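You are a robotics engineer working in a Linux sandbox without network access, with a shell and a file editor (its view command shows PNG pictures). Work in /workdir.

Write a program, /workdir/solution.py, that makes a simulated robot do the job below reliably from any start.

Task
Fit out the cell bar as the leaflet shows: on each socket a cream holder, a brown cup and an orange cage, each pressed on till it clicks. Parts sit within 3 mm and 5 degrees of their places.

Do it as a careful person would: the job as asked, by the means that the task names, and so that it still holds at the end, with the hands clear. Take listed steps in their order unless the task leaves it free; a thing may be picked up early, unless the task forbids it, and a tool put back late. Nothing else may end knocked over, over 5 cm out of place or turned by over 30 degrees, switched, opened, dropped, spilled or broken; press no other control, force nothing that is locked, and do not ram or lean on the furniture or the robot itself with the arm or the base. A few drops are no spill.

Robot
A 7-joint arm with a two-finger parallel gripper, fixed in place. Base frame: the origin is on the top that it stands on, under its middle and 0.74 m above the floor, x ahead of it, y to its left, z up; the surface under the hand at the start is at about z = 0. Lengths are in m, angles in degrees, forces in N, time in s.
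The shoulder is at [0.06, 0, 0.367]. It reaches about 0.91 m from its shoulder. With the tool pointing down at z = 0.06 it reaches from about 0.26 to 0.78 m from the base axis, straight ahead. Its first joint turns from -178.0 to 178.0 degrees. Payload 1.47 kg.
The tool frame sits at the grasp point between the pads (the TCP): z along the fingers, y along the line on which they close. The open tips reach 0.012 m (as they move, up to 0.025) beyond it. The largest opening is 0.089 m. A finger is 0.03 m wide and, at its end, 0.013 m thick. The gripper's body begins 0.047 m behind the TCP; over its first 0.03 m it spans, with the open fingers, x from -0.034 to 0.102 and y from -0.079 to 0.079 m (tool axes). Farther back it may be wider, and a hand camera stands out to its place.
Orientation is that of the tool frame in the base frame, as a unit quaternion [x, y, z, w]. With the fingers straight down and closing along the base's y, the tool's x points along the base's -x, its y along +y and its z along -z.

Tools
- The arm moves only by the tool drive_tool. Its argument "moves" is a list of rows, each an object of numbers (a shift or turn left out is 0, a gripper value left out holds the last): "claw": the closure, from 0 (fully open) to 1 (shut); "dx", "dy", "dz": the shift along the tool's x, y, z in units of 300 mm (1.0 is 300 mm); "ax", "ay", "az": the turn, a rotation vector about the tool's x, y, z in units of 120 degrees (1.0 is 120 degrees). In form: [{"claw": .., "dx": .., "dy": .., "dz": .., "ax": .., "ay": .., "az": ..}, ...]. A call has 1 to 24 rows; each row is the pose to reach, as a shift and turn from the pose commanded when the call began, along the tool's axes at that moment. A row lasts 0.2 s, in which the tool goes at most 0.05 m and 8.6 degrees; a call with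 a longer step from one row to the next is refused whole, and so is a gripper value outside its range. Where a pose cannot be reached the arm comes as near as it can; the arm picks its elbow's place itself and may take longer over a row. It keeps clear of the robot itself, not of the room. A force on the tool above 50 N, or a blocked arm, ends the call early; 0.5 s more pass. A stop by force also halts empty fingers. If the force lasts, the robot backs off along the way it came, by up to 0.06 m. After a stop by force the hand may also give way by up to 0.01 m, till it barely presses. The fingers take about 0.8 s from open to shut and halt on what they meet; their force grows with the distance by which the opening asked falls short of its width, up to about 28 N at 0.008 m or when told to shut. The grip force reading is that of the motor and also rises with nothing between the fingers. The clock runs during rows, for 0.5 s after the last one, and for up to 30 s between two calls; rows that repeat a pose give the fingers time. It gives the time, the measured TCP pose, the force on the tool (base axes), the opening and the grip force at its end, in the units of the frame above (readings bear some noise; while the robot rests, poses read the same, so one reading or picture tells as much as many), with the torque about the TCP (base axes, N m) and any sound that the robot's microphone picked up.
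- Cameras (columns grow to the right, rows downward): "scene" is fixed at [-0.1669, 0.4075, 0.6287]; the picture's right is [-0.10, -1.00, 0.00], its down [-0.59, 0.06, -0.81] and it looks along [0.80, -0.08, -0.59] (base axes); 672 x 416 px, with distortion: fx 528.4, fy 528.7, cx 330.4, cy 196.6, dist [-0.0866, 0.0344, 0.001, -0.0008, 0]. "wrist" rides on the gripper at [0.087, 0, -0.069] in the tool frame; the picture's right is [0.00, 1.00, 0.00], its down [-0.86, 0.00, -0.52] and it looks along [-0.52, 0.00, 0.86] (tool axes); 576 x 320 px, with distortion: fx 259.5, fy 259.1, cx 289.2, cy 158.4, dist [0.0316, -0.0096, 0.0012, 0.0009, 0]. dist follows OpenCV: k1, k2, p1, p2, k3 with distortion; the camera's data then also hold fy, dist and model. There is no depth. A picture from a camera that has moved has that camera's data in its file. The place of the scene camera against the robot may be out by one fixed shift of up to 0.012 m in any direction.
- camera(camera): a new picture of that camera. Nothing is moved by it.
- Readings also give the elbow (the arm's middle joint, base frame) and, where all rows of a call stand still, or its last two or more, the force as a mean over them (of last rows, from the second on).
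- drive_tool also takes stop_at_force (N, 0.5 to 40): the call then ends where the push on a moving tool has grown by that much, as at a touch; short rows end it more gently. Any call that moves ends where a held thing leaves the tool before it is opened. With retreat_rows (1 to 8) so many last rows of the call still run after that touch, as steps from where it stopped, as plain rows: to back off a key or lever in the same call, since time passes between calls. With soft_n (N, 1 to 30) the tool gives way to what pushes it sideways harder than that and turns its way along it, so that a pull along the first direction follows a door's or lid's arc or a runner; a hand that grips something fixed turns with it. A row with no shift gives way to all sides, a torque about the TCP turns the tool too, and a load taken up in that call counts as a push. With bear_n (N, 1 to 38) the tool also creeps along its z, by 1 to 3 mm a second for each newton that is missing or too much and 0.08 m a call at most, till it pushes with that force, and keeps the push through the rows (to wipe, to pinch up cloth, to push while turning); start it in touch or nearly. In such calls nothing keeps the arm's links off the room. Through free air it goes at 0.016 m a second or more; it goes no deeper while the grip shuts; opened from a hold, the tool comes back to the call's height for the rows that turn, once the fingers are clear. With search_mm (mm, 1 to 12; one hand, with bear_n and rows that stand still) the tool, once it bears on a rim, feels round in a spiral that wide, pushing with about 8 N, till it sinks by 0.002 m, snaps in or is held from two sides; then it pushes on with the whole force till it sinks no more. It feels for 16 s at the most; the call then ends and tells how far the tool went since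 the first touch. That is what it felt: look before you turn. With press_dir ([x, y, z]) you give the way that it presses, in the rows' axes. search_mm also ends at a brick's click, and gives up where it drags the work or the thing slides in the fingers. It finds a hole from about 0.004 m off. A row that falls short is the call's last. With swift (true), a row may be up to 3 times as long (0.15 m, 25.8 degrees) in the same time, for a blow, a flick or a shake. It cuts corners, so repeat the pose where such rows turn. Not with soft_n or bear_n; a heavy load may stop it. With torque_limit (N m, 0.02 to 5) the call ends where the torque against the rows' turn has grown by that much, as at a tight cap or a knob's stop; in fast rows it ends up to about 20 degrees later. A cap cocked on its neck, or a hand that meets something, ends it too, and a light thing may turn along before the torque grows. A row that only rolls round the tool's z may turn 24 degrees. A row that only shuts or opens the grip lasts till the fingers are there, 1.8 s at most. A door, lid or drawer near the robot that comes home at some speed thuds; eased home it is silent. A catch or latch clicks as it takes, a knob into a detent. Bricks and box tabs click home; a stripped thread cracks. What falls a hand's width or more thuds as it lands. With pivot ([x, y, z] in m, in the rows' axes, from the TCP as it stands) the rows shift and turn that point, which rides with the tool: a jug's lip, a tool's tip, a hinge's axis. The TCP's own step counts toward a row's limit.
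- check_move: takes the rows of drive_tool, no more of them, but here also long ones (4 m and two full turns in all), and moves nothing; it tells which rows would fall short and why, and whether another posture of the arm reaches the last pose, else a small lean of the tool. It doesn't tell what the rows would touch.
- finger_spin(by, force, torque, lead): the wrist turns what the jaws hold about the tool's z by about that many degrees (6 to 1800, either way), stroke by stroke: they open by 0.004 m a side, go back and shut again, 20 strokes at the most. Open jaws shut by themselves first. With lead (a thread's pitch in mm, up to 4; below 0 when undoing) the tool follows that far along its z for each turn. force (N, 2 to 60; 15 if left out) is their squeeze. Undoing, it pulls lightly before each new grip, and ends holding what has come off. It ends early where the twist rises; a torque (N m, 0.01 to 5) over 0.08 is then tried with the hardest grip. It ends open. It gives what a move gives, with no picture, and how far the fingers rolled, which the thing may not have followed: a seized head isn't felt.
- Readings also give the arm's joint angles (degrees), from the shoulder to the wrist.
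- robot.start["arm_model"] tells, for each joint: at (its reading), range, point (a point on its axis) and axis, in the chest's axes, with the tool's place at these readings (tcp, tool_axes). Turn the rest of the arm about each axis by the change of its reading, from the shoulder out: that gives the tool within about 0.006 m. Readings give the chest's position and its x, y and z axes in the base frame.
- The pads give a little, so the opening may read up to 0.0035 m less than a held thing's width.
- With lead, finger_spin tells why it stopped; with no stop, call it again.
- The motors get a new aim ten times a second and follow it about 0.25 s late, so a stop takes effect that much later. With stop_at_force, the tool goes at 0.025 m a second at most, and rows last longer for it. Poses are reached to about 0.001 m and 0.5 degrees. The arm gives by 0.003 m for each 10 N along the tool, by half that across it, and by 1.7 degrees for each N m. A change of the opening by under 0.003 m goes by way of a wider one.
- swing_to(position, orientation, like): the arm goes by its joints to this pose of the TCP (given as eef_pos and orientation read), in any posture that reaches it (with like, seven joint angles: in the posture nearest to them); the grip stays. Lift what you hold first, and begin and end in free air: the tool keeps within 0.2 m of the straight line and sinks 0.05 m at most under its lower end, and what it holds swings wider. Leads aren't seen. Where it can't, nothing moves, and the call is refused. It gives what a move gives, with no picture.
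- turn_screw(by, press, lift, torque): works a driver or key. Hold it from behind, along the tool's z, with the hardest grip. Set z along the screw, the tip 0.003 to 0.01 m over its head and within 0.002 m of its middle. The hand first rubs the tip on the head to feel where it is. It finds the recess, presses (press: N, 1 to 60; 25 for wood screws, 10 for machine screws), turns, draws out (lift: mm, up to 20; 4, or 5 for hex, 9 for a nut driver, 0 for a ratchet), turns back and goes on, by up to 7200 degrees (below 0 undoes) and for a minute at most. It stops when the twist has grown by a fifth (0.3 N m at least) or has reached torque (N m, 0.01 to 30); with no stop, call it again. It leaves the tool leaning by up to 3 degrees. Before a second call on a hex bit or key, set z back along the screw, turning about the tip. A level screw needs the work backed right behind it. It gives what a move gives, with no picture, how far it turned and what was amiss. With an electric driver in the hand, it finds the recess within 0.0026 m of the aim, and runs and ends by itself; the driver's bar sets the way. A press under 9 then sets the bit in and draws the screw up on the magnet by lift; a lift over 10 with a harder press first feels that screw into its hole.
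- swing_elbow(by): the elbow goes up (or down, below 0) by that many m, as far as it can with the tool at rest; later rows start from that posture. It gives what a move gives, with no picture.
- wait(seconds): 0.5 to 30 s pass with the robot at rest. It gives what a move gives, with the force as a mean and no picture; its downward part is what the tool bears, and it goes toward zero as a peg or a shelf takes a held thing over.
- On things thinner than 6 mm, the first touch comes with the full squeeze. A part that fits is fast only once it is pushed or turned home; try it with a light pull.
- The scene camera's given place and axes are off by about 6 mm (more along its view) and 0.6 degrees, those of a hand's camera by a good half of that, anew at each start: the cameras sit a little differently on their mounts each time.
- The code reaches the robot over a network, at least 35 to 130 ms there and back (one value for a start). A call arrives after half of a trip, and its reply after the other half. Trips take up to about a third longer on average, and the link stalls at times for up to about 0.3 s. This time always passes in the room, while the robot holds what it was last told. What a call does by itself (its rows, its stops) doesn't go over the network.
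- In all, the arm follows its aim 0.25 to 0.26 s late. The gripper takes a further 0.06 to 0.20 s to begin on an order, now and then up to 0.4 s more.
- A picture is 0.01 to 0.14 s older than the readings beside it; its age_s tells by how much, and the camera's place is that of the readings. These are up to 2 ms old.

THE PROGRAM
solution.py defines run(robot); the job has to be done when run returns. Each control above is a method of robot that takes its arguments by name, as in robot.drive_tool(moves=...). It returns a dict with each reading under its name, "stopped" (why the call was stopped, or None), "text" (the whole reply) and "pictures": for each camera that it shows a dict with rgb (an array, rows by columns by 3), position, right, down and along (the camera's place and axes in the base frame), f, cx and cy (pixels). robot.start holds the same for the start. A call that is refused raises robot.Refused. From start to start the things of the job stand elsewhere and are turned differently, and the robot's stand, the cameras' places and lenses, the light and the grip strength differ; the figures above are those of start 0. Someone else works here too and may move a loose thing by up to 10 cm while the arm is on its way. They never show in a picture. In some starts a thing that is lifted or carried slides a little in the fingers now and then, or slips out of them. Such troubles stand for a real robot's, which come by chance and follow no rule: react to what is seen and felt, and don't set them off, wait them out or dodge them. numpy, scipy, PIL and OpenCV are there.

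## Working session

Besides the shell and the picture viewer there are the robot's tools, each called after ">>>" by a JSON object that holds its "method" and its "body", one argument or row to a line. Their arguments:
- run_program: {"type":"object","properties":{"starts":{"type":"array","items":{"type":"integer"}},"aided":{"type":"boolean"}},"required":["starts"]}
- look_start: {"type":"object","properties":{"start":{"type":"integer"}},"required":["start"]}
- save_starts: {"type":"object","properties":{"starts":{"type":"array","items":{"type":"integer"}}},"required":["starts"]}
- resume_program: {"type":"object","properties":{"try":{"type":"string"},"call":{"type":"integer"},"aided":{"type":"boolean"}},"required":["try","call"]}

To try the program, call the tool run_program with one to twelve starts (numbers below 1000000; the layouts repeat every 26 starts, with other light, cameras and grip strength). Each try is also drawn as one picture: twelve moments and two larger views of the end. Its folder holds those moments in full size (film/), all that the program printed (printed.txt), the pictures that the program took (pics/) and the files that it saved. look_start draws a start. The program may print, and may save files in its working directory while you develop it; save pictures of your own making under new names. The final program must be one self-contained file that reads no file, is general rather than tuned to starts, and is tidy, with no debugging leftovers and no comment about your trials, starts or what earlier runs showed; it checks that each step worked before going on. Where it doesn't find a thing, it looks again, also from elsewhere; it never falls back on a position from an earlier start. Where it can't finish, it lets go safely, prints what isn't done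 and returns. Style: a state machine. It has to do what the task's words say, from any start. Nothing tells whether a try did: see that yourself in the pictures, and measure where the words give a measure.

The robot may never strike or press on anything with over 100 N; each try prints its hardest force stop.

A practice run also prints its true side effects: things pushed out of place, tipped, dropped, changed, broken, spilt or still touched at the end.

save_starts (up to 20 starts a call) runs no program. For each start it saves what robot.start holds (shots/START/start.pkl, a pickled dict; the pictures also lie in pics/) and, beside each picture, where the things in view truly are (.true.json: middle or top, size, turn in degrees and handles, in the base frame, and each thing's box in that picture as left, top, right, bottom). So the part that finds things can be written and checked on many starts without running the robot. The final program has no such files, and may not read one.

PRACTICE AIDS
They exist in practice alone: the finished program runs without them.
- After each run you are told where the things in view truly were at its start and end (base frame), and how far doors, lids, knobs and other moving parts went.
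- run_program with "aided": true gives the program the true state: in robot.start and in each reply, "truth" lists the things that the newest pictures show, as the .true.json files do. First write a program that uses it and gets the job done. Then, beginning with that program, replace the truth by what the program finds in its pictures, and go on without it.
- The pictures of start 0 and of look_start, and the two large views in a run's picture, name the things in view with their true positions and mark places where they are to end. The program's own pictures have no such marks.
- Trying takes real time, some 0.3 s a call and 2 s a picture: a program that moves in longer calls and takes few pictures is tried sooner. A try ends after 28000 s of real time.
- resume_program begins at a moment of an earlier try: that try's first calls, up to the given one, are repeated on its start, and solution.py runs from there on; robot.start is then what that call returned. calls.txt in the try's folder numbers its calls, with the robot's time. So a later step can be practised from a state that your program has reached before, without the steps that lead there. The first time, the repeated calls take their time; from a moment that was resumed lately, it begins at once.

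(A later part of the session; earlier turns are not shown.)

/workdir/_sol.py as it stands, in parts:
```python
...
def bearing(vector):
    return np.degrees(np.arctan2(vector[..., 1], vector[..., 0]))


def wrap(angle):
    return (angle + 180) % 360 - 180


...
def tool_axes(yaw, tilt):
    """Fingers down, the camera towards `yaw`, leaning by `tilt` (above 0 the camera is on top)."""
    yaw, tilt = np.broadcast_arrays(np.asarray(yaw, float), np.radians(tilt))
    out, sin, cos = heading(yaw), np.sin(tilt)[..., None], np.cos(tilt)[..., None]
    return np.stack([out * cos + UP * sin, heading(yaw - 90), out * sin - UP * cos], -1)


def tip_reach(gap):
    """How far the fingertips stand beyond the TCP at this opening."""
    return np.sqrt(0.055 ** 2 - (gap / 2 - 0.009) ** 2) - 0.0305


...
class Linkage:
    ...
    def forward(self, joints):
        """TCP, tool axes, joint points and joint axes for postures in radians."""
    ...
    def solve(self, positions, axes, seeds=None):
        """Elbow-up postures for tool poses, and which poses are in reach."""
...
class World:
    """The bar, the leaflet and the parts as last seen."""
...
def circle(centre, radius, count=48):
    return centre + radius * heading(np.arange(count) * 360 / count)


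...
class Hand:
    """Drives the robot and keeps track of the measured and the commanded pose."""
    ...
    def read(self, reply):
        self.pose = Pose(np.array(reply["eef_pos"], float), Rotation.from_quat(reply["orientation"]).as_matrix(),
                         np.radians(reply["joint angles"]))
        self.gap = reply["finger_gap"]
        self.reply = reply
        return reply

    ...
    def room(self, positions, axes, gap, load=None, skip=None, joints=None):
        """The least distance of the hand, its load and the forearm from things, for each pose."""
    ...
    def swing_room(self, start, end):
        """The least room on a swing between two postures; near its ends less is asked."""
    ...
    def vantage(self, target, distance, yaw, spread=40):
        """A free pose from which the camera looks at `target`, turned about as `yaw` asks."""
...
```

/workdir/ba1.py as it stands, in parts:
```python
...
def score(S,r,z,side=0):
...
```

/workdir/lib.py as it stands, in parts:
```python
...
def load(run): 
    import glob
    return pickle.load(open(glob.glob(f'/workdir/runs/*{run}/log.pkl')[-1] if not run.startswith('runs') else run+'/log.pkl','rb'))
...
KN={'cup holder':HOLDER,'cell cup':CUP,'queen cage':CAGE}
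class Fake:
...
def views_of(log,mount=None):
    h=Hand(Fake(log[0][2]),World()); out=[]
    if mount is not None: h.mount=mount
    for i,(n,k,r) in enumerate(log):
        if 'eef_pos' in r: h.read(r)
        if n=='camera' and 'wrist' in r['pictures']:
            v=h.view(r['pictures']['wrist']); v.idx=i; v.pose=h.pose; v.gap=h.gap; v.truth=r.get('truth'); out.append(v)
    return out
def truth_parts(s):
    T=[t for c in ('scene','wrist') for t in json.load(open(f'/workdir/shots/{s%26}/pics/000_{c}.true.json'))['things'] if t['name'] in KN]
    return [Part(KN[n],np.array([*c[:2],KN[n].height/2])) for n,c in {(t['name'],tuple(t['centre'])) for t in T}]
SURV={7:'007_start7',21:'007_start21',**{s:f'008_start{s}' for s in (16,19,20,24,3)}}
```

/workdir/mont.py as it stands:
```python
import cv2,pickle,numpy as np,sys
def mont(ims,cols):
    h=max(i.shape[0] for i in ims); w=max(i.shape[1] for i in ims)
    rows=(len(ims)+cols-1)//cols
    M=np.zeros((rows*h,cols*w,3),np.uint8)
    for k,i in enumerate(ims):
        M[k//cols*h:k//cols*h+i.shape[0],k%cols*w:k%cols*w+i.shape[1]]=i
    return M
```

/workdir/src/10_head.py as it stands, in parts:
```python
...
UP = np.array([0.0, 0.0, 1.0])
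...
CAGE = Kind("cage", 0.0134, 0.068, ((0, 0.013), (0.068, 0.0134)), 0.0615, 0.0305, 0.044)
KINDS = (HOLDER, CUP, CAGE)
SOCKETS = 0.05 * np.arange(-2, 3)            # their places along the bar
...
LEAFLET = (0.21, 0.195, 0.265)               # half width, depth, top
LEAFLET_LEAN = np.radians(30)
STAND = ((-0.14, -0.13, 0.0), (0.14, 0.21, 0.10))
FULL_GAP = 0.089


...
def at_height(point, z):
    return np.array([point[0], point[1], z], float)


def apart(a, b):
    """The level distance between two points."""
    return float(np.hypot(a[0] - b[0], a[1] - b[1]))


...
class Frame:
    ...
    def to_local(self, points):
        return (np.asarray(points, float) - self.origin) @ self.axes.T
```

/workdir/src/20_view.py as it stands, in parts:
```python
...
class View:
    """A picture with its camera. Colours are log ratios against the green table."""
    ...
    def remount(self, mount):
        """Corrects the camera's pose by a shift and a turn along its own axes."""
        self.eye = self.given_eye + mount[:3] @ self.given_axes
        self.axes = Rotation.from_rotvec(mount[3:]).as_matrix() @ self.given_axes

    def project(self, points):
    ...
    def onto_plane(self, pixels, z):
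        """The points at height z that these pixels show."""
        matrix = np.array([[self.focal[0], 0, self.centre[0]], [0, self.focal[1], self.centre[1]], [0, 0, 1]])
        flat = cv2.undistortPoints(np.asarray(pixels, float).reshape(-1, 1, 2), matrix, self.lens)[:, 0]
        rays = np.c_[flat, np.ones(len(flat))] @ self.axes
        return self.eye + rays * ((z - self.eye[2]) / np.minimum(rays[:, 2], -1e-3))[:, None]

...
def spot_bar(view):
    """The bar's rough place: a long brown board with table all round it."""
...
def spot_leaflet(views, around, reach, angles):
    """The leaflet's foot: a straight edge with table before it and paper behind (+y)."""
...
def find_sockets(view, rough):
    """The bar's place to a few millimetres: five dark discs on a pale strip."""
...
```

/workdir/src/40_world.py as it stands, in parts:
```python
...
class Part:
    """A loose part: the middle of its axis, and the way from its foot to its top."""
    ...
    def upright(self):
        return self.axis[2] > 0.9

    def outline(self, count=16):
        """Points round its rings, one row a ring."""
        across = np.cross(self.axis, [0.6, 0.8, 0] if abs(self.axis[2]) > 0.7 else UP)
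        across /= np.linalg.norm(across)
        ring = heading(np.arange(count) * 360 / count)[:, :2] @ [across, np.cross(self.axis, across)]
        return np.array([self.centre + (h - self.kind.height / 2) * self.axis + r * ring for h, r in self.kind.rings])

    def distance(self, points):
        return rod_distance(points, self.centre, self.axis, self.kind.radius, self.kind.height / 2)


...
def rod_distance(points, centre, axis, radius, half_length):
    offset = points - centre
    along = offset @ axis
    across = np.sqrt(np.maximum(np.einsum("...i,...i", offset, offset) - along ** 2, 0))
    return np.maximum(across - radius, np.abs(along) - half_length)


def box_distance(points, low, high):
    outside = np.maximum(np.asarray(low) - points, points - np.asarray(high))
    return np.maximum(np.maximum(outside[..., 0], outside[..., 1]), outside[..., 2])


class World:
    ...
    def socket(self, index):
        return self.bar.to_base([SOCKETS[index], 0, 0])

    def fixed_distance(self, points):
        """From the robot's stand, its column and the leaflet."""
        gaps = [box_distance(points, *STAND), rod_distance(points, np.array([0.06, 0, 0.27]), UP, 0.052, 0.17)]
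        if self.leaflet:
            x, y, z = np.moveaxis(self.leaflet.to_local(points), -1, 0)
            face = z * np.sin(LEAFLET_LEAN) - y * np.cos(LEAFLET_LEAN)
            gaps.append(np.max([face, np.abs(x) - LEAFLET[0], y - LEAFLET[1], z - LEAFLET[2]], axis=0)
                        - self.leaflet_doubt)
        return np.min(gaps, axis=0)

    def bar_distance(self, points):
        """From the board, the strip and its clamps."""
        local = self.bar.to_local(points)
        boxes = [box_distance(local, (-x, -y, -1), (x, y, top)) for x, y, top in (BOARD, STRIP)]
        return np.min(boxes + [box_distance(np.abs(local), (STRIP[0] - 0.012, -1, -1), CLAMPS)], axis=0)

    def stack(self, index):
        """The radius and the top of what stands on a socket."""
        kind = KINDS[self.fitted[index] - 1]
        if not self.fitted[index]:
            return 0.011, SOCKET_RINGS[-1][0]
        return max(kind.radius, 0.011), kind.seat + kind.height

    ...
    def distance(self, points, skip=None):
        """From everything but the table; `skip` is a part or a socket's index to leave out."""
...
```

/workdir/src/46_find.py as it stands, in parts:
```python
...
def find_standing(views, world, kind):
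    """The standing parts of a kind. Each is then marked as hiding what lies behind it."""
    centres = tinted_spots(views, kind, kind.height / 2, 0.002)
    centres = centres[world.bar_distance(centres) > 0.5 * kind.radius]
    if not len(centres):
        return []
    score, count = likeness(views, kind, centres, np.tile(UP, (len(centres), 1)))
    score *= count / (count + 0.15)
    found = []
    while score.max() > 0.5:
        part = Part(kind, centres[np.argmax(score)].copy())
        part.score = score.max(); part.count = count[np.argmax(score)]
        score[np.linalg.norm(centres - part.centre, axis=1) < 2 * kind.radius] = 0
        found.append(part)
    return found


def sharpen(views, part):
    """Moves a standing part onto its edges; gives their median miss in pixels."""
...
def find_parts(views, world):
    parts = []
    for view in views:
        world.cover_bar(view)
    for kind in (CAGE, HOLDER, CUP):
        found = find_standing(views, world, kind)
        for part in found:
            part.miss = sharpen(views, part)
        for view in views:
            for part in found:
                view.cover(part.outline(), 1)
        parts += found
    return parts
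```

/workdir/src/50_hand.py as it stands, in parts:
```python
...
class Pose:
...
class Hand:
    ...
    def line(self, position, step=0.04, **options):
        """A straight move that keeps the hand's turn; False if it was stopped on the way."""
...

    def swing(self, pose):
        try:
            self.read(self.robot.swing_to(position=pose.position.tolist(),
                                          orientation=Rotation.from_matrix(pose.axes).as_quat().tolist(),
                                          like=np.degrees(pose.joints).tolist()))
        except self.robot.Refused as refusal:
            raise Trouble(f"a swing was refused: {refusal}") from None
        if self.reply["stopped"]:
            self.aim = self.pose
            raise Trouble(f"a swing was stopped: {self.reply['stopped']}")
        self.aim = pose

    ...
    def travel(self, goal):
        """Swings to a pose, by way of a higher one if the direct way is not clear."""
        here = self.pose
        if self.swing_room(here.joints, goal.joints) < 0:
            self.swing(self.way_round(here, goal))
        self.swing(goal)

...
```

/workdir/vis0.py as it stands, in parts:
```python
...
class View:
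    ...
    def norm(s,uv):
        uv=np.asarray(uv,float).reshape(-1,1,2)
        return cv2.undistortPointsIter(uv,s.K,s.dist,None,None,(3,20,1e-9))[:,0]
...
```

```bash
cd /workdir && cat > t7.py <<'E'
from lib import *
log=load('008_start5')
w=World(); h=Hand(Fake(log[0][2]),w); v=View(log[0][2]['pictures']['scene']); w.bar=spot_bar(v); w.leaflet=spot_leaflet([v],w.bar,.5,np.arange(0,360,4))
h.read(log[1][2]); print(h.pose.position,np.degrees(h.pose.joints))
out = bearing(w.bar.origin - h.linkage.shoulder); ax = w.bar.angle if abs(wrap(w.bar.angle - out)) < 90 else w.bar.angle + 180
for yaw in (160,90,0,-90):
    p=h.vantage(w.bar.origin,.42,ax+yaw); print(p.position,np.degrees(p.joints))
    J=np.linspace(h.pose.joints,p.joints,8); P,A,_,_=h.linkage.forward(J)
    print(h.room(P,A,h.gap,joints=J),P[:,2], h.swing_room(h.pose.joints,p.joints))
for n,k,r in log[2:5]: print(n,k, r.get('joint angles'))
E
python t7.py; grep -n "search_mm" -r runs/006_start0/calls.txt | head -3; cat runs/006_start0/printed.txt | cut -c1-700 | head -30
```

```text
[0.4676 0.0293 0.3397] [ -89.9   47.2  112.9  124.4  -43.1   81.5 -140.1]
[0.3634 0.0634 0.3167] [   5.5069  -15.3463   -0.0711  133.0802    8.549    80.5645 -157.3202]
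[0.0952 0.094  0.098  0.1059 0.1073 0.0975 0.1128 0.1189] [0.3393 0.2604 0.2151 0.2002 0.2092 0.235  0.2721 0.3167] -1.0
[0.3856 0.0782 0.3167] [  1.778  -26.9986  -0.4423 146.1176  22.4916  62.2842 -99.4259]
[0.0952 0.0966 0.1025 0.1014 0.081  0.0981 0.0853 0.0826] [0.3393 0.2537 0.2038 0.1856 0.1924 0.2188 0.2614 0.3167] -1.0
[0.4082 0.0544 0.3167] [ 10.2592 -37.4107   0.1996 158.1035  -5.3689  39.7389  13.9819]
[0.0952 0.0988 0.1016 0.0838 0.08   0.0674 0.0712 0.055 ] [0.3393 0.2461 0.1895 0.1709 0.1844 0.2201 0.2675 0.3167] -1.0
[0.3844 0.0318 0.3167] [ 17.8569 -23.2773   0.2533 141.9855 -20.2701  68.9936 116.7027]
[0.0952 0.0959 0.1013 0.1075 0.0878 0.0984 0.088  0.1005] [0.3393 0.2547 0.2057 0.1927 0.2089 0.2429 0.2824 0.3167] -1.0
swing_to {'position': [0.28659563797303156, 0.06654916643348675, 0.1400534523892597], 'orientation': [-0.6330222215594891, 0.7544065067354891, -0.11161889704894966, -0.13302222155948903], 'like': [26.845251777187606, -12.059413092025926, 0.3123925191556832, 165.2041601688754, -24.02612362398248, 41.815410382595935, 147.24994186330986]} [23.9, -12.0, 3.6, 165.1, -22.9, 41.9, 146.5]
camera {'camera': 'wrist'} None
swing_to {'position': [0.48456590494209506, 0.0666507882707592, 0.1400534523892597], 'orientation': [0.696364240320019, -0.6963642403200189, 0.12278780396897283, 0.12278780396897283], 'like': [16.742298961871615, 15.806980303882613, -0.6455354496573412, 131.43118238052776, -28.93548230369426, 42.30076798842054, 129.3253288473841]} [17.3, 15.6, -1.1, 131.7, -29.0, 42.1, 129.4]
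fine 2 [ 0.  -0.6 -0.7]
fine 0 [-0.2  0.1 -0.2]
cup holder t: 21.8 | eef_pos: [0.4902, 0.2739, 0.0629] | force: [-0.6, 0.3, -0.5] | mean force: [-1.6, -0.66, 5.53] | wrist_torque: [0.01, 0.0, 0.02] | finger_gap: 0.019 | grasp_force: 27.9 | the tool went since the first touch: [0.0, -0.0002, -0.0039] | heard: snap | stopped in row 13: it sank and bears again, or is held from two sides; the commanded pose is now the measured one
   rel [-0.2 -0.1 36. ]
[([0.49, 0.275, 0.044], 0)]
pull t: 23.7 | eef_pos: [0.4901, 0.2739, 0.0631] | force: [2.9, 1.8, -6.2] | mean force: [2.46, 1.72, -6.87] | wrist_torque: [0.04, -0.05, 0.02] | finger_gap: 0.019 | grasp_force: 27.9
   rel [-0.3 -0.1 36.2]
[([0.49, 0.275, 0.044], 0)]
fine 0 [-0.3  0.1  0.2]
fine 1 [-0.1 -0.3  0.6]
cup holder t: 48.6 | eef_pos: [0.5399, 0.2746, 0.0638] | force: [2.0, 0.2, -0.5] | mean force: [-0.13, -0.74, 6.97] | wrist_torque: [0.03, -0.02, -0.02] | finger_gap: 0.0184 | grasp_force: 27.9 | the tool went since the first touch: [-0.0032, 0.0007, -0.0067] | heard: snap | stopped in row 24: it sank and bears again, or is held from two sides; the commanded pose is now the measured one
   rel [-0.8  0.6 35.9]
[([0.54, 0.275, 0.044], 1)]
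pull t: 50.5 | eef_pos: [0.5397, 0.2747, 0.0646] | force: [3.1, 1.7, -5.1] | mean force: [3.29, 1.63, -6.97] | wrist_torque: [0.05, -0.07, -0.01] | finger_gap: 0.0184 | grasp_force: 28.2
   rel [-1.   0.7 36.7]
[([0.54, 0.275, 0.045], 1)]
fine 0 [-0.1 -0.3  0.3]
fine 2 [ 0.3  0.1 -0.8]
cup holder t: 76.0 | eef_pos: [0.5899, 0.2746, 0.0636] | force: [-0.4, -0.2, 0.8] | mean force: [-0.05, -0.66, 7.09] | wrist_torque: [0.0, 0.04, 0.01] | finger_gap: 0.0186 | grasp_force: 27.8 | the tool went since the first touch: [-0.0022, 0.0029, -0.0068] | heard: snap | stopped in row 24: it sank and bears again, or is held from two sides; the commanded pose is now the measured one
   rel [-1.   0.6 35.8]
[([0.59, 0.275, 0.044], 1)]
pull t: 77.9 | eef_pos: [0.5899, 0.2746, 0.0637] | force: [2.9, 0.7, -4.8] | mean force: [3.17, 0.5, -6.26] | wrist_torque: [0.02, -0.05, 0.01] | finger_gap: 0.0186 | grasp_force: 27.6
   rel [-1.   0.6 35.9]
[([0.59, 0.275, 0.044], 1)]
fine 2 [0.4 1.1 0.5]
fine 1 [ 0.  -0.3  0.2]
cell cup t: 106.7 | eef_pos: [0.4899, 0.2756, 0.079] | force: [0.2, -0.5, 1.1] | mean force: [-0.76, 0.35, 6.39] | wrist_torque: [-0.03, 0.0, 0.01] | finger_gap: 0.0118 | grasp_force: 27.7 | the tool went since the first touch: [-0.0013, 0.0021, -0.0048] | heard: snap | stopped in row 16: it sank and bears again, or is held from two sides; the commanded pose is now the measured one
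   rel [-0.5  1.6 46.5]
[([0.49, 0.275, 0.054], 1)]
pull t: 108.5 | eef_pos: [0.4903, 0.276, 0.0819] | force: [-0.1, 0.3, -0.2] | mean force: [-0.24, 0.1, -0.01] | wrist_torque: [0.0, -0.01, 0.02] | finger_gap: 0.0118 | grasp_force: 28.1 | heard: pop
```

```bash
cd /workdir && cat > t7.py <<'E'
from lib import *
for s in range(26):
    st=pickle.load(open(f'shots/{s}/start.pkl','rb')); print(s,st['eef_pos'],st['joint angles'],st['elbow'])
E
python t7.py
```

```text
0 [0.3058, 0.3627, 0.3614] [49.7, -7.2, 5.9, 119.1, 0.8, 68.1, -124.7] [0.0673, 0.0133, 0.665]
1 [0.4628, -0.0184, 0.2852] [87.0, 58.5, -107.9, 130.0, 55.0, 82.3, 134.3] [0.1191, 0.24, 0.5337]
2 [0.426, -0.1804, 0.3422] [-61.0, -14.6, 32.1, 127.3, 8.5, 65.4, 146.7] [0.0696, 0.0388, 0.665]
3 [0.0038, -0.5264, 0.3211] [-92.3, 11.6, -4.1, 103.5, 1.0, 64.8, 83.3] [0.0508, -0.1088, 0.6442]
4 [0.4579, -0.0687, 0.3557] [-96.6, -50.0, 64.7, 123.0, 44.0, 85.7, 132.9] [0.133, 0.2023, 0.573]
5 [0.4672, 0.0288, 0.3107] [-89.7, 47.5, 109.7, 127.6, -45.3, 77.5, -139.4] [0.1097, -0.204, 0.5784]
6 [0.4606, -0.0473, 0.3345] [-93.4, -50.6, 66.7, 125.6, 45.7, 83.1, 135.4] [0.1216, 0.2091, 0.5692]
7 [0.4806, -0.2324, 0.252] [-27.3, 7.1, -1.6, 121.4, 0.3, 51.5, 150.9] [0.1349, -0.0415, 0.6503]
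8 [0.4015, 0.2566, 0.2601] [31.6, -3.1, 5.3, 132.2, 0.4, 51.0, -143.3] [0.0908, 0.025, 0.6611]
9 [0.3409, 0.3409, 0.3097] [43.7, -4.2, 6.6, 124.6, 0.6, 59.6, -129.9] [0.0791, 0.0238, 0.6606]
10 [0.4229, 0.1178, 0.3283] [73.9, -27.1, -49.5, 133.1, -22.1, 66.8, -143.2] [0.0712, -0.1091, 0.6396]
11 [0.339, 0.1476, 0.3567] [58.1, -35.3, -24.6, 140.6, -14.6, 72.7, -138.0] [0.0097, -0.1215, 0.6322]
12 [0.2638, 0.3327, 0.2903] [51.7, -12.7, 6.6, 136.7, 1.7, 56.0, -122.9] [0.0481, -0.0053, 0.6641]
13 [0.4183, 0.1175, 0.3397] [72.8, -28.4, -47.5, 132.5, -22.0, 69.1, -142.7] [0.0638, -0.1158, 0.6427]
14 [0.4843, 0.0117, 0.3128] [-88.7, 46.2, 106.8, 124.4, -45.1, 77.4, -142.8] [0.1127, -0.1982, 0.5794]
15 [0.3317, 0.3368, 0.2748] [43.8, -3.4, 7.2, 129.8, 0.5, 53.6, -129.3] [0.0779, 0.0287, 0.6644]
16 [0.4127, 0.1372, 0.3616] [74.2, -28.0, -44.9, 129.4, -20.4, 72.3, -140.7] [0.0704, -0.1113, 0.6442]
17 [0.4318, -0.1666, 0.3095] [-50.6, -11.8, 25.2, 131.3, 5.8, 59.5, 151.1] [0.0678, 0.0224, 0.6633]
18 [0.4366, -0.1536, 0.3429] [-52.7, -14.4, 28.2, 127.5, 7.4, 65.4, 151.6] [0.0615, 0.0375, 0.6599]
19 [0.2617, 0.3945, 0.3071] [57.1, -3.8, 5.7, 124.6, 0.4, 59.2, -117.5] [0.0754, 0.0303, 0.6635]
20 [0.4872, -0.219, 0.282] [-31.2, 4.7, 4.2, 119.1, -0.4, 56.2, 153.2] [0.1266, -0.0356, 0.653]
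21 [0.2559, 0.2881, 0.3169] [48.0, -23.2, 7.1, 141.2, 3.2, 61.9, -126.9] [0.0086, -0.0452, 0.6535]
22 [0.4044, 0.0069, 0.3612] [76.2, -54.3, -53.6, 132.6, -40.9, 87.7, -140.1] [0.0492, -0.2267, 0.5621]
23 [0.3911, 0.0233, 0.3494] [69.6, -49.1, -49.9, 137.1, -35.8, 81.6, -142.1] [0.0271, -0.1998, 0.5834]
24 [0.4502, -0.1081, 0.3051] [-104.1, -53.7, 70.2, 128.2, 50.1, 81.3, 124.3] [0.1633, 0.2063, 0.5527]
25 [0.4333, 0.1712, 0.3337] [70.5, -15.7, -42.4, 127.7, -11.7, 64.5, -145.7] [0.0784, -0.0509, 0.6604]
```

```bash
cd /workdir && python - <<'E'
p='/workdir/src/10_head.py'; s=open(p).read()
s=s.replace('''STAND = ((-0.14, -0.13, 0.0), (0.14, 0.21, 0.10))
''','''STAND = ((-0.14, -0.13, 0.0), (0.14, 0.21, 0.10))
POSTS = (((0.06, 0.0, 0.27), 0.052, 0.17), ((-0.10, 0.17, 0.5), 0.04, 0.5))    # middle, radius, half height
''')
open(p,'w').write(s)
p='/workdir/src/40_world.py'; s=open(p).read()
s=s.replace('''        gaps = [box_distance(points, *STAND), rod_distance(points, np.array([0.06, 0, 0.27]), UP, 0.052, 0.17)]''','''        gaps = [box_distance(points, *STAND)] + [rod_distance(points, middle, UP, *size) for middle, *size in POSTS]''')
s=s.replace("np.abs(x) - LEAFLET[0], y","np.abs(x) - LEAFLET[0] - 0.035, y")
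s=s.replace("its column and the leaflet","its posts and the leaflet")
open(p,'w').write(s)
p='/workdir/src/46_find.py'; s=open(p).read()
s=s.replace('''        part.score = score.max(); part.count = count[np.argmax(score)]
''','')
s=s.replace('''        found = find_standing(views, world, kind)
        for part in found:
            part.miss = sharpen(views, part)
''','''        found = [part for part in find_standing(views, world, kind) if sharpen(views, part) < 1]
''')
open(p,'w').write(s)
p='/workdir/src/50_hand.py'; s=open(p).read()
s=s.replace('''    def swing(self, pose):''','''    def settle(self, position):
        """Takes up the play in the joints, so that the measured position is this one."""
        for _ in range(2):
            miss = position - self.pose.position
            if np.linalg.norm(miss) < 0.0006:
                return
            self.line(self.aim.position + miss)

    def held(self):
        """The load in the base frame."""
        return Part(self.load.kind, self.pose.position + self.pose.axes @ self.load.centre, self.pose.axes @ self.load.axis)

    def straighten(self):
        """Stands the upper arm upright, where the first and the third joint can trade their turns freely."""
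        first, last = self.pose.joints[[0, 6]]
        around = np.radians(bearing(self.pose.position - self.linkage.shoulder))
        joints = np.array([first, 0, around - first, np.radians(112), 0, np.radians(68), last])
        position, axes, _, _ = self.linkage.forward(joints[None])
        self.travel(Pose(position[0], axes[0], joints))

    def swing(self, pose):''')
open(p,'w').write(s)
E
cat > src/60_plan.py <<'E'


# ---------------------------------------------------------------- choosing grips

YAWS = np.arange(0, 360, 10.0)
TILTS = (0, 10, -10, 20, -20, 30, 40, 50)
HOVER = 0.075             # how far back from a grip the hand stops to look
PLAY = 0.0065             # between an open finger and the part


@dataclass
class Grip:
    """A way to take a part: the poses at it and before it, and how the part then lies in the hand."""
    part: Part
    pose: Pose
    hover: Pose
    load: Part
    cost: float


def open_gap(kind):
    return 2 * (kind.radius + PLAY)


def upright_load(kind, tilt):
    """How a part lies in a hand that leans by `tilt`: near the fingertips' lower corner."""
    axis = UP @ tool_axes(0, tilt)
    crossing = -np.clip(tilt / 30, -1, 1) * 0.008
    height = kind.grip + (0.0155 - abs(crossing)) * abs(axis[0])
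    return Part(kind, np.array([crossing, 0, tip_reach(2 * kind.radius)]) + axis * (kind.height / 2 - height), axis)


def lean_of(load):
    """The hand's tilt at which its load stands upright."""
    return np.degrees(np.arctan2(load.axis[0], -load.axis[2]))


def strain(joints):
    """A cost for postures near the joints' ends or with the elbow turned out."""
    angles = np.abs(np.degrees(joints))
    return angles[:, 2] / 30 + angles[:, 4] / 150 + np.maximum(angles[:, 6] - 130, 0) / 30


def scarce(room):
    """A cost that grows as the room left for the hand runs out."""
    return np.maximum(0.012 - room, 0) ** 2 * 1e5


class Planner:
    def __init__(self, hand, world):
        self.hand, self.world = hand, world

    def lane(self, ends, starts, axes, gap, load=None, skip=None):
        """Straight runs of the hand: the postures at their starts and ends, and the least room on each."""
        linkage = self.hand.linkage
        end_joints, reached = linkage.solve(ends, axes)
        start_joints, also = linkage.solve(starts, axes, end_joints)
        room = np.where(reached & also & (np.abs(start_joints - end_joints).max(axis=1) < 0.7), np.inf, -1.0)
        for share in (0, 0.15, 0.3, 0.5, 0.75, 1):
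            live = room > 0
            if live.any():
                joints = (end_joints + share * (start_joints - end_joints))[live]
                places = (ends + share * (starts - ends))[live]
                room[live] = np.minimum(room[live], self.hand.room(places, axes[live], gap, load, skip, joints))
        return start_joints, end_joints, room

    def sight(self, part, eyes):
        """How far the lines of sight to a part pass from other things."""
        shares = np.linspace(0.08, 1, 24)[:, None]
        return self.world.distance(part.centre + shares * (eyes[:, None] - part.centre), part).min(axis=1)

    def grips(self, part, tilt):
        """The free grips on a standing part at this tilt, the best first."""
        load, axes = upright_load(part.kind, tilt), tool_axes(YAWS, tilt)
        ends = part.centre - axes @ load.centre
        starts = ends - HOVER * axes[:, :, 2]
        start_joints, end_joints, room = self.lane(ends, starts, axes, open_gap(part.kind), skip=part)
        hidden = self.sight(part, starts + axes @ self.hand.eye) < part.kind.radius
        turn = np.degrees(np.abs(start_joints[:, 6] - self.hand.pose.joints[6]))
        cost = scarce(room) + strain(end_joints) + 3 * hidden + turn / 200 + abs(tilt) / 5
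        return [Grip(part, Pose(ends[k], axes[k], end_joints[k]), Pose(starts[k], axes[k], start_joints[k]), load, cost[k])
                for k in np.argsort(cost) if room[k] > 0.003]

    def landings(self, load, foot, height, skip=None, joints=None):
        """The free poses with the load upright and its foot at `height` over `foot`, the best first."""
        axes = tool_axes(YAWS, lean_of(load))
        ends = foot + UP * load.kind.height / 2 - axes @ load.centre
        starts = ends + UP * (height - foot[2])
        gap = open_gap(load.kind)
        start_joints, end_joints, room = self.lane(ends, starts, axes, gap, skip=skip)
        turn = np.degrees(np.abs(start_joints[:, 6] - (self.hand.pose.joints if joints is None else joints)[6]))
        cost = scarce(room) + strain(end_joints) + turn / 200
        return [Pose(starts[k], axes[k], start_joints[k]) for k in np.argsort(cost) if room[k] > 0.003]

    def carry_height(self):
        """A height for a carried part's foot that clears all parts."""
        tops = [self.world.stack(k)[1] for k in range(len(SOCKETS))]
        return max(tops + [CAGE.height]) + 0.016

    def best_grip(self, parts, index):
        """The best grip on any of these parts that also lets the hand put it on the socket."""
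        kind, best = parts[0].kind, None
        seat = self.world.socket(index) + UP * kind.seat
        for tilt in TILTS:
            if best and best.cost < abs(tilt) / 5 + 1:
                break
            grips = [grip for part in parts for grip in self.grips(part, tilt)[:1]]
            if grips and self.landings(grips[0].load, seat, self.carry_height(), index):
                best = min(grips + ([best] if best else []), key=lambda grip: grip.cost)
        return best
E
cat > t8.py <<'E'
from lib import *
def tl(s):
    for c in ('scene','wrist'):
        for t in json.load(open(f'shots/{s}/pics/000_{c}.true.json'))['things']:
            if 'cell bar leaflet' in t['name']: return t
for s in map(int,sys.argv[1:] or range(26)):
    st=pickle.load(open(f'shots/{s}/start.pkl','rb')); sv=View(st['pictures']['scene'])
    w=World(); h=Hand(Fake(st),w); w.bar=spot_bar(sv); w.parts=truth_parts(s)
    # scene error from the true parts
    P=find_sockets(sv,w.bar)
    w.leaflet=spot_leaflet([sv],w.bar,.5,np.arange(0,360,4)); w.leaflet_doubt=.008
    t=tl(s)
    if t: w.leaflet.origin=w.leaflet.origin+w.leaflet.axes[1]*(w.leaflet.to_local(t['centre'])[1]-.0965)
    pl=Planner(h,w); out=[]; t0=time.time(); n=len(w.parts)
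    order=np.argsort([apart(w.socket(k),h.linkage.shoulder) for k in range(5)])
    for lv,kind in enumerate(KINDS):
        for k in order:
            ps=[p for p in w.parts if p.kind is kind]
            if not ps: break
            g=pl.best_grip(ps,int(k))
            if g is None: out.append('%s NONE%s'%(kind.name,[p.centre[:2] for p in ps])); break
            tilt=lean_of(g.load)
            if abs(tilt)>1 or g.cost>3: out.append('%s t%.0f c%.1f %s'%(kind.name,tilt,g.cost,g.part.centre[:2]))
            w.parts.remove(g.part); w.fitted[k]+=1; h.pose=g.hover
    print(s,n,'%.0fs'%(time.time()-t0),'rho %.2f-%.2f'%tuple(apart(w.socket(k),h.linkage.shoulder) for k in order[[0,-1]]),' | '.join(out),flush=True)
E
python t8.py
```

```text
0 15 12s rho 0.43-0.61 cup NONE[array([0.586, 0.333])]
1 14 9s rho 0.42-0.58 holder t20 c4.1 [0.727 0.408] | cup t10 c2.4 [0.694 0.358] | cage t20 c4.2 [0.776 0.253]
2 14 19s rho 0.18-0.38 holder t20 c4.4 [ 0.544 -0.11 ] | holder t10 c2.9 [ 0.352 -0.166] | holder t-10 c2.7 [0.274 0.097] | cup t20 c4.3 [ 0.542 -0.171] | cup t10 c2.0 [0.461 0.071] | cup t-10 c2.3 [0.27  0.049] | cup t-20 c4.2 [0.193 0.11 ] | cage t20 c4.1 [0.566 0.072] | cage t10 c2.1 [ 0.458 -0.168]
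3 15 13s rho 0.39-0.58 holder t10 c2.2 [ 0.38 -0.66] | holder t-10 c4.6 [ 0.095 -0.194] | cup t10 c2.1 [ 0.263 -0.711] | cage t-10 c2.3 [ 0.201 -0.211]
4 15 18s rho 0.43-0.59 holder t10 c2.1 [0.734 0.254] | cup t10 c5.5 [0.603 0.349]
5 15 26s rho 0.23-0.43 holder t10 c2.4 [0.441 0.157] | holder t0 c3.2 [ 0.48  -0.002] | holder t-20 c7.6 [0.253 0.145] | cup t10 c2.2 [ 0.617 -0.003] | cup t0 c7.0 [0.551 0.003] | cage t10 c2.5 [0.374 0.001] | cage t10 c2.9 [ 0.307 -0.026] | cage NONE[array([0.174, 0.016]), array([ 0.167, -0.045])]
6 15 19s rho 0.35-0.52 holder NONE[array([0.378, 0.173])] | cage t10 c2.3 [0.702 0.346]
7 15 17s rho 0.25-0.45 cup NONE[array([0.16 , 0.036])] | cage t10 c2.1 [ 0.565 -0.079]
8 15 17s rho 0.35-0.49 
9 15 14s rho 0.30-0.50 cage t-20 c4.4 [0.215 0.063]
10 15 16s rho 0.29-0.48 cup NONE[array([0.473, 0.028])] | cage t-10 c2.6 [ 0.3   -0.013]
11 15 15s rho 0.31-0.51 holder t-10 c2.3 [ 0.202 -0.179] | holder t40 c12.0 [ 0.527 -0.02 ] | cage t-10 c2.3 [0.293 0.003]
12 15 15s rho 0.30-0.50 holder t-10 c2.6 [0.219 0.158] | cup t50 c18.3 [0.593 0.125] | cage t-20 c4.6 [0.202 0.095]
13 15 18s rho 0.29-0.49 cup t-20 c5.4 [ 0.202 -0.001] | cup t50 c13.2 [0.35  0.081] | cage t10 c2.9 [ 0.303 -0.078] | cage t-20 c4.6 [0.208 0.115]
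14 15 16s rho 0.30-0.49 cup t-10 c2.7 [0.277 0.015] | cage t-20 c4.4 [0.223 0.003]
15 15 19s rho 0.23-0.43 holder t10 c2.2 [0.576 0.112] | holder t-10 c2.9 [0.239 0.117] | cup t10 c2.1 [0.383 0.105] | cup t-10 c2.3 [0.205 0.171] | cup t-10 c3.4 [ 0.255 -0.067] | cup t0 c7.5 [0.306 0.079] | cage t10 c2.3 [0.498 0.124] | cage t-20 c4.4 [ 0.207 -0.113] | cage NONE[array([ 0.169, -0.01 ])]
16 15 25s rho 0.19-0.39 holder t20 c4.8 [ 0.543 -0.085] | holder t10 c2.9 [0.449 0.009] | holder t0 c4.6 [ 0.341 -0.014] | cup t20 c4.5 [ 0.533 -0.136] | cup t10 c2.1 [ 0.236 -0.241] | cup NONE[array([ 0.097, -0.15 ]), array([0.208, 0.015])] | cage t20 c4.3 [ 0.37 -0.2 ] | cage t10 c2.0 [ 0.593 -0.052] | cage t-20 c4.0 [0.261 0.037]
17 15 20s rho 0.24-0.44 holder t10 c2.2 [ 0.579 -0.15 ] | cup t10 c2.1 [0.662 0.039] | cup t-20 c5.9 [ 0.209 -0.109] | cage t10 c2.1 [ 0.649 -0.064] | cage t-10 c2.3 [ 0.221 -0.176]
18 15 14s rho 0.28-0.48 cup t-20 c4.9 [0.201 0.102] | cage t-10 c2.0 [ 0.263 -0.133] | cage t-20 c4.0 [0.257 0.05 ] | cage t-20 c5.1 [ 0.211 -0.04 ]
19 15 13s rho 0.46-0.62 holder t0 c5.9 [0.234 0.538] | cup t10 c2.9 [0.312 0.704] | cage t20 c4.1 [0.344 0.731]
20 15 15s rho 0.30-0.50 holder t-10 c2.8 [0.265 0.067] | holder t0 c6.0 [0.308 0.04 ] | cup t0 c4.3 [0.484 0.041]
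21 15 15s rho 0.43-0.60 holder t20 c4.1 [0.764 0.27 ] | cup t40 c8.2 [0.801 0.37 ]
22 15 14s rho 0.29-0.48 
23 15 22s rho 0.23-0.43 holder t10 c2.2 [ 0.609 -0.066] | cup t10 c2.4 [0.485 0.134] | cage t10 c2.0 [ 0.461 -0.143] | cage t-10 c2.3 [ 0.278 -0.135]
24 15 19s rho 0.30-0.50 cup t-20 c4.7 [ 0.202 -0.035] | cage t-10 c2.3 [ 0.305 -0.083] | cage t-20 c4.0 [0.199 0.134]
25 15 19s rho 0.28-0.48 holder t20 c14.1 [ 0.354 -0.027] | cup t10 c4.2 [ 0.274 -0.106] | cage t-10 c2.6 [ 0.249 -0.147]
```

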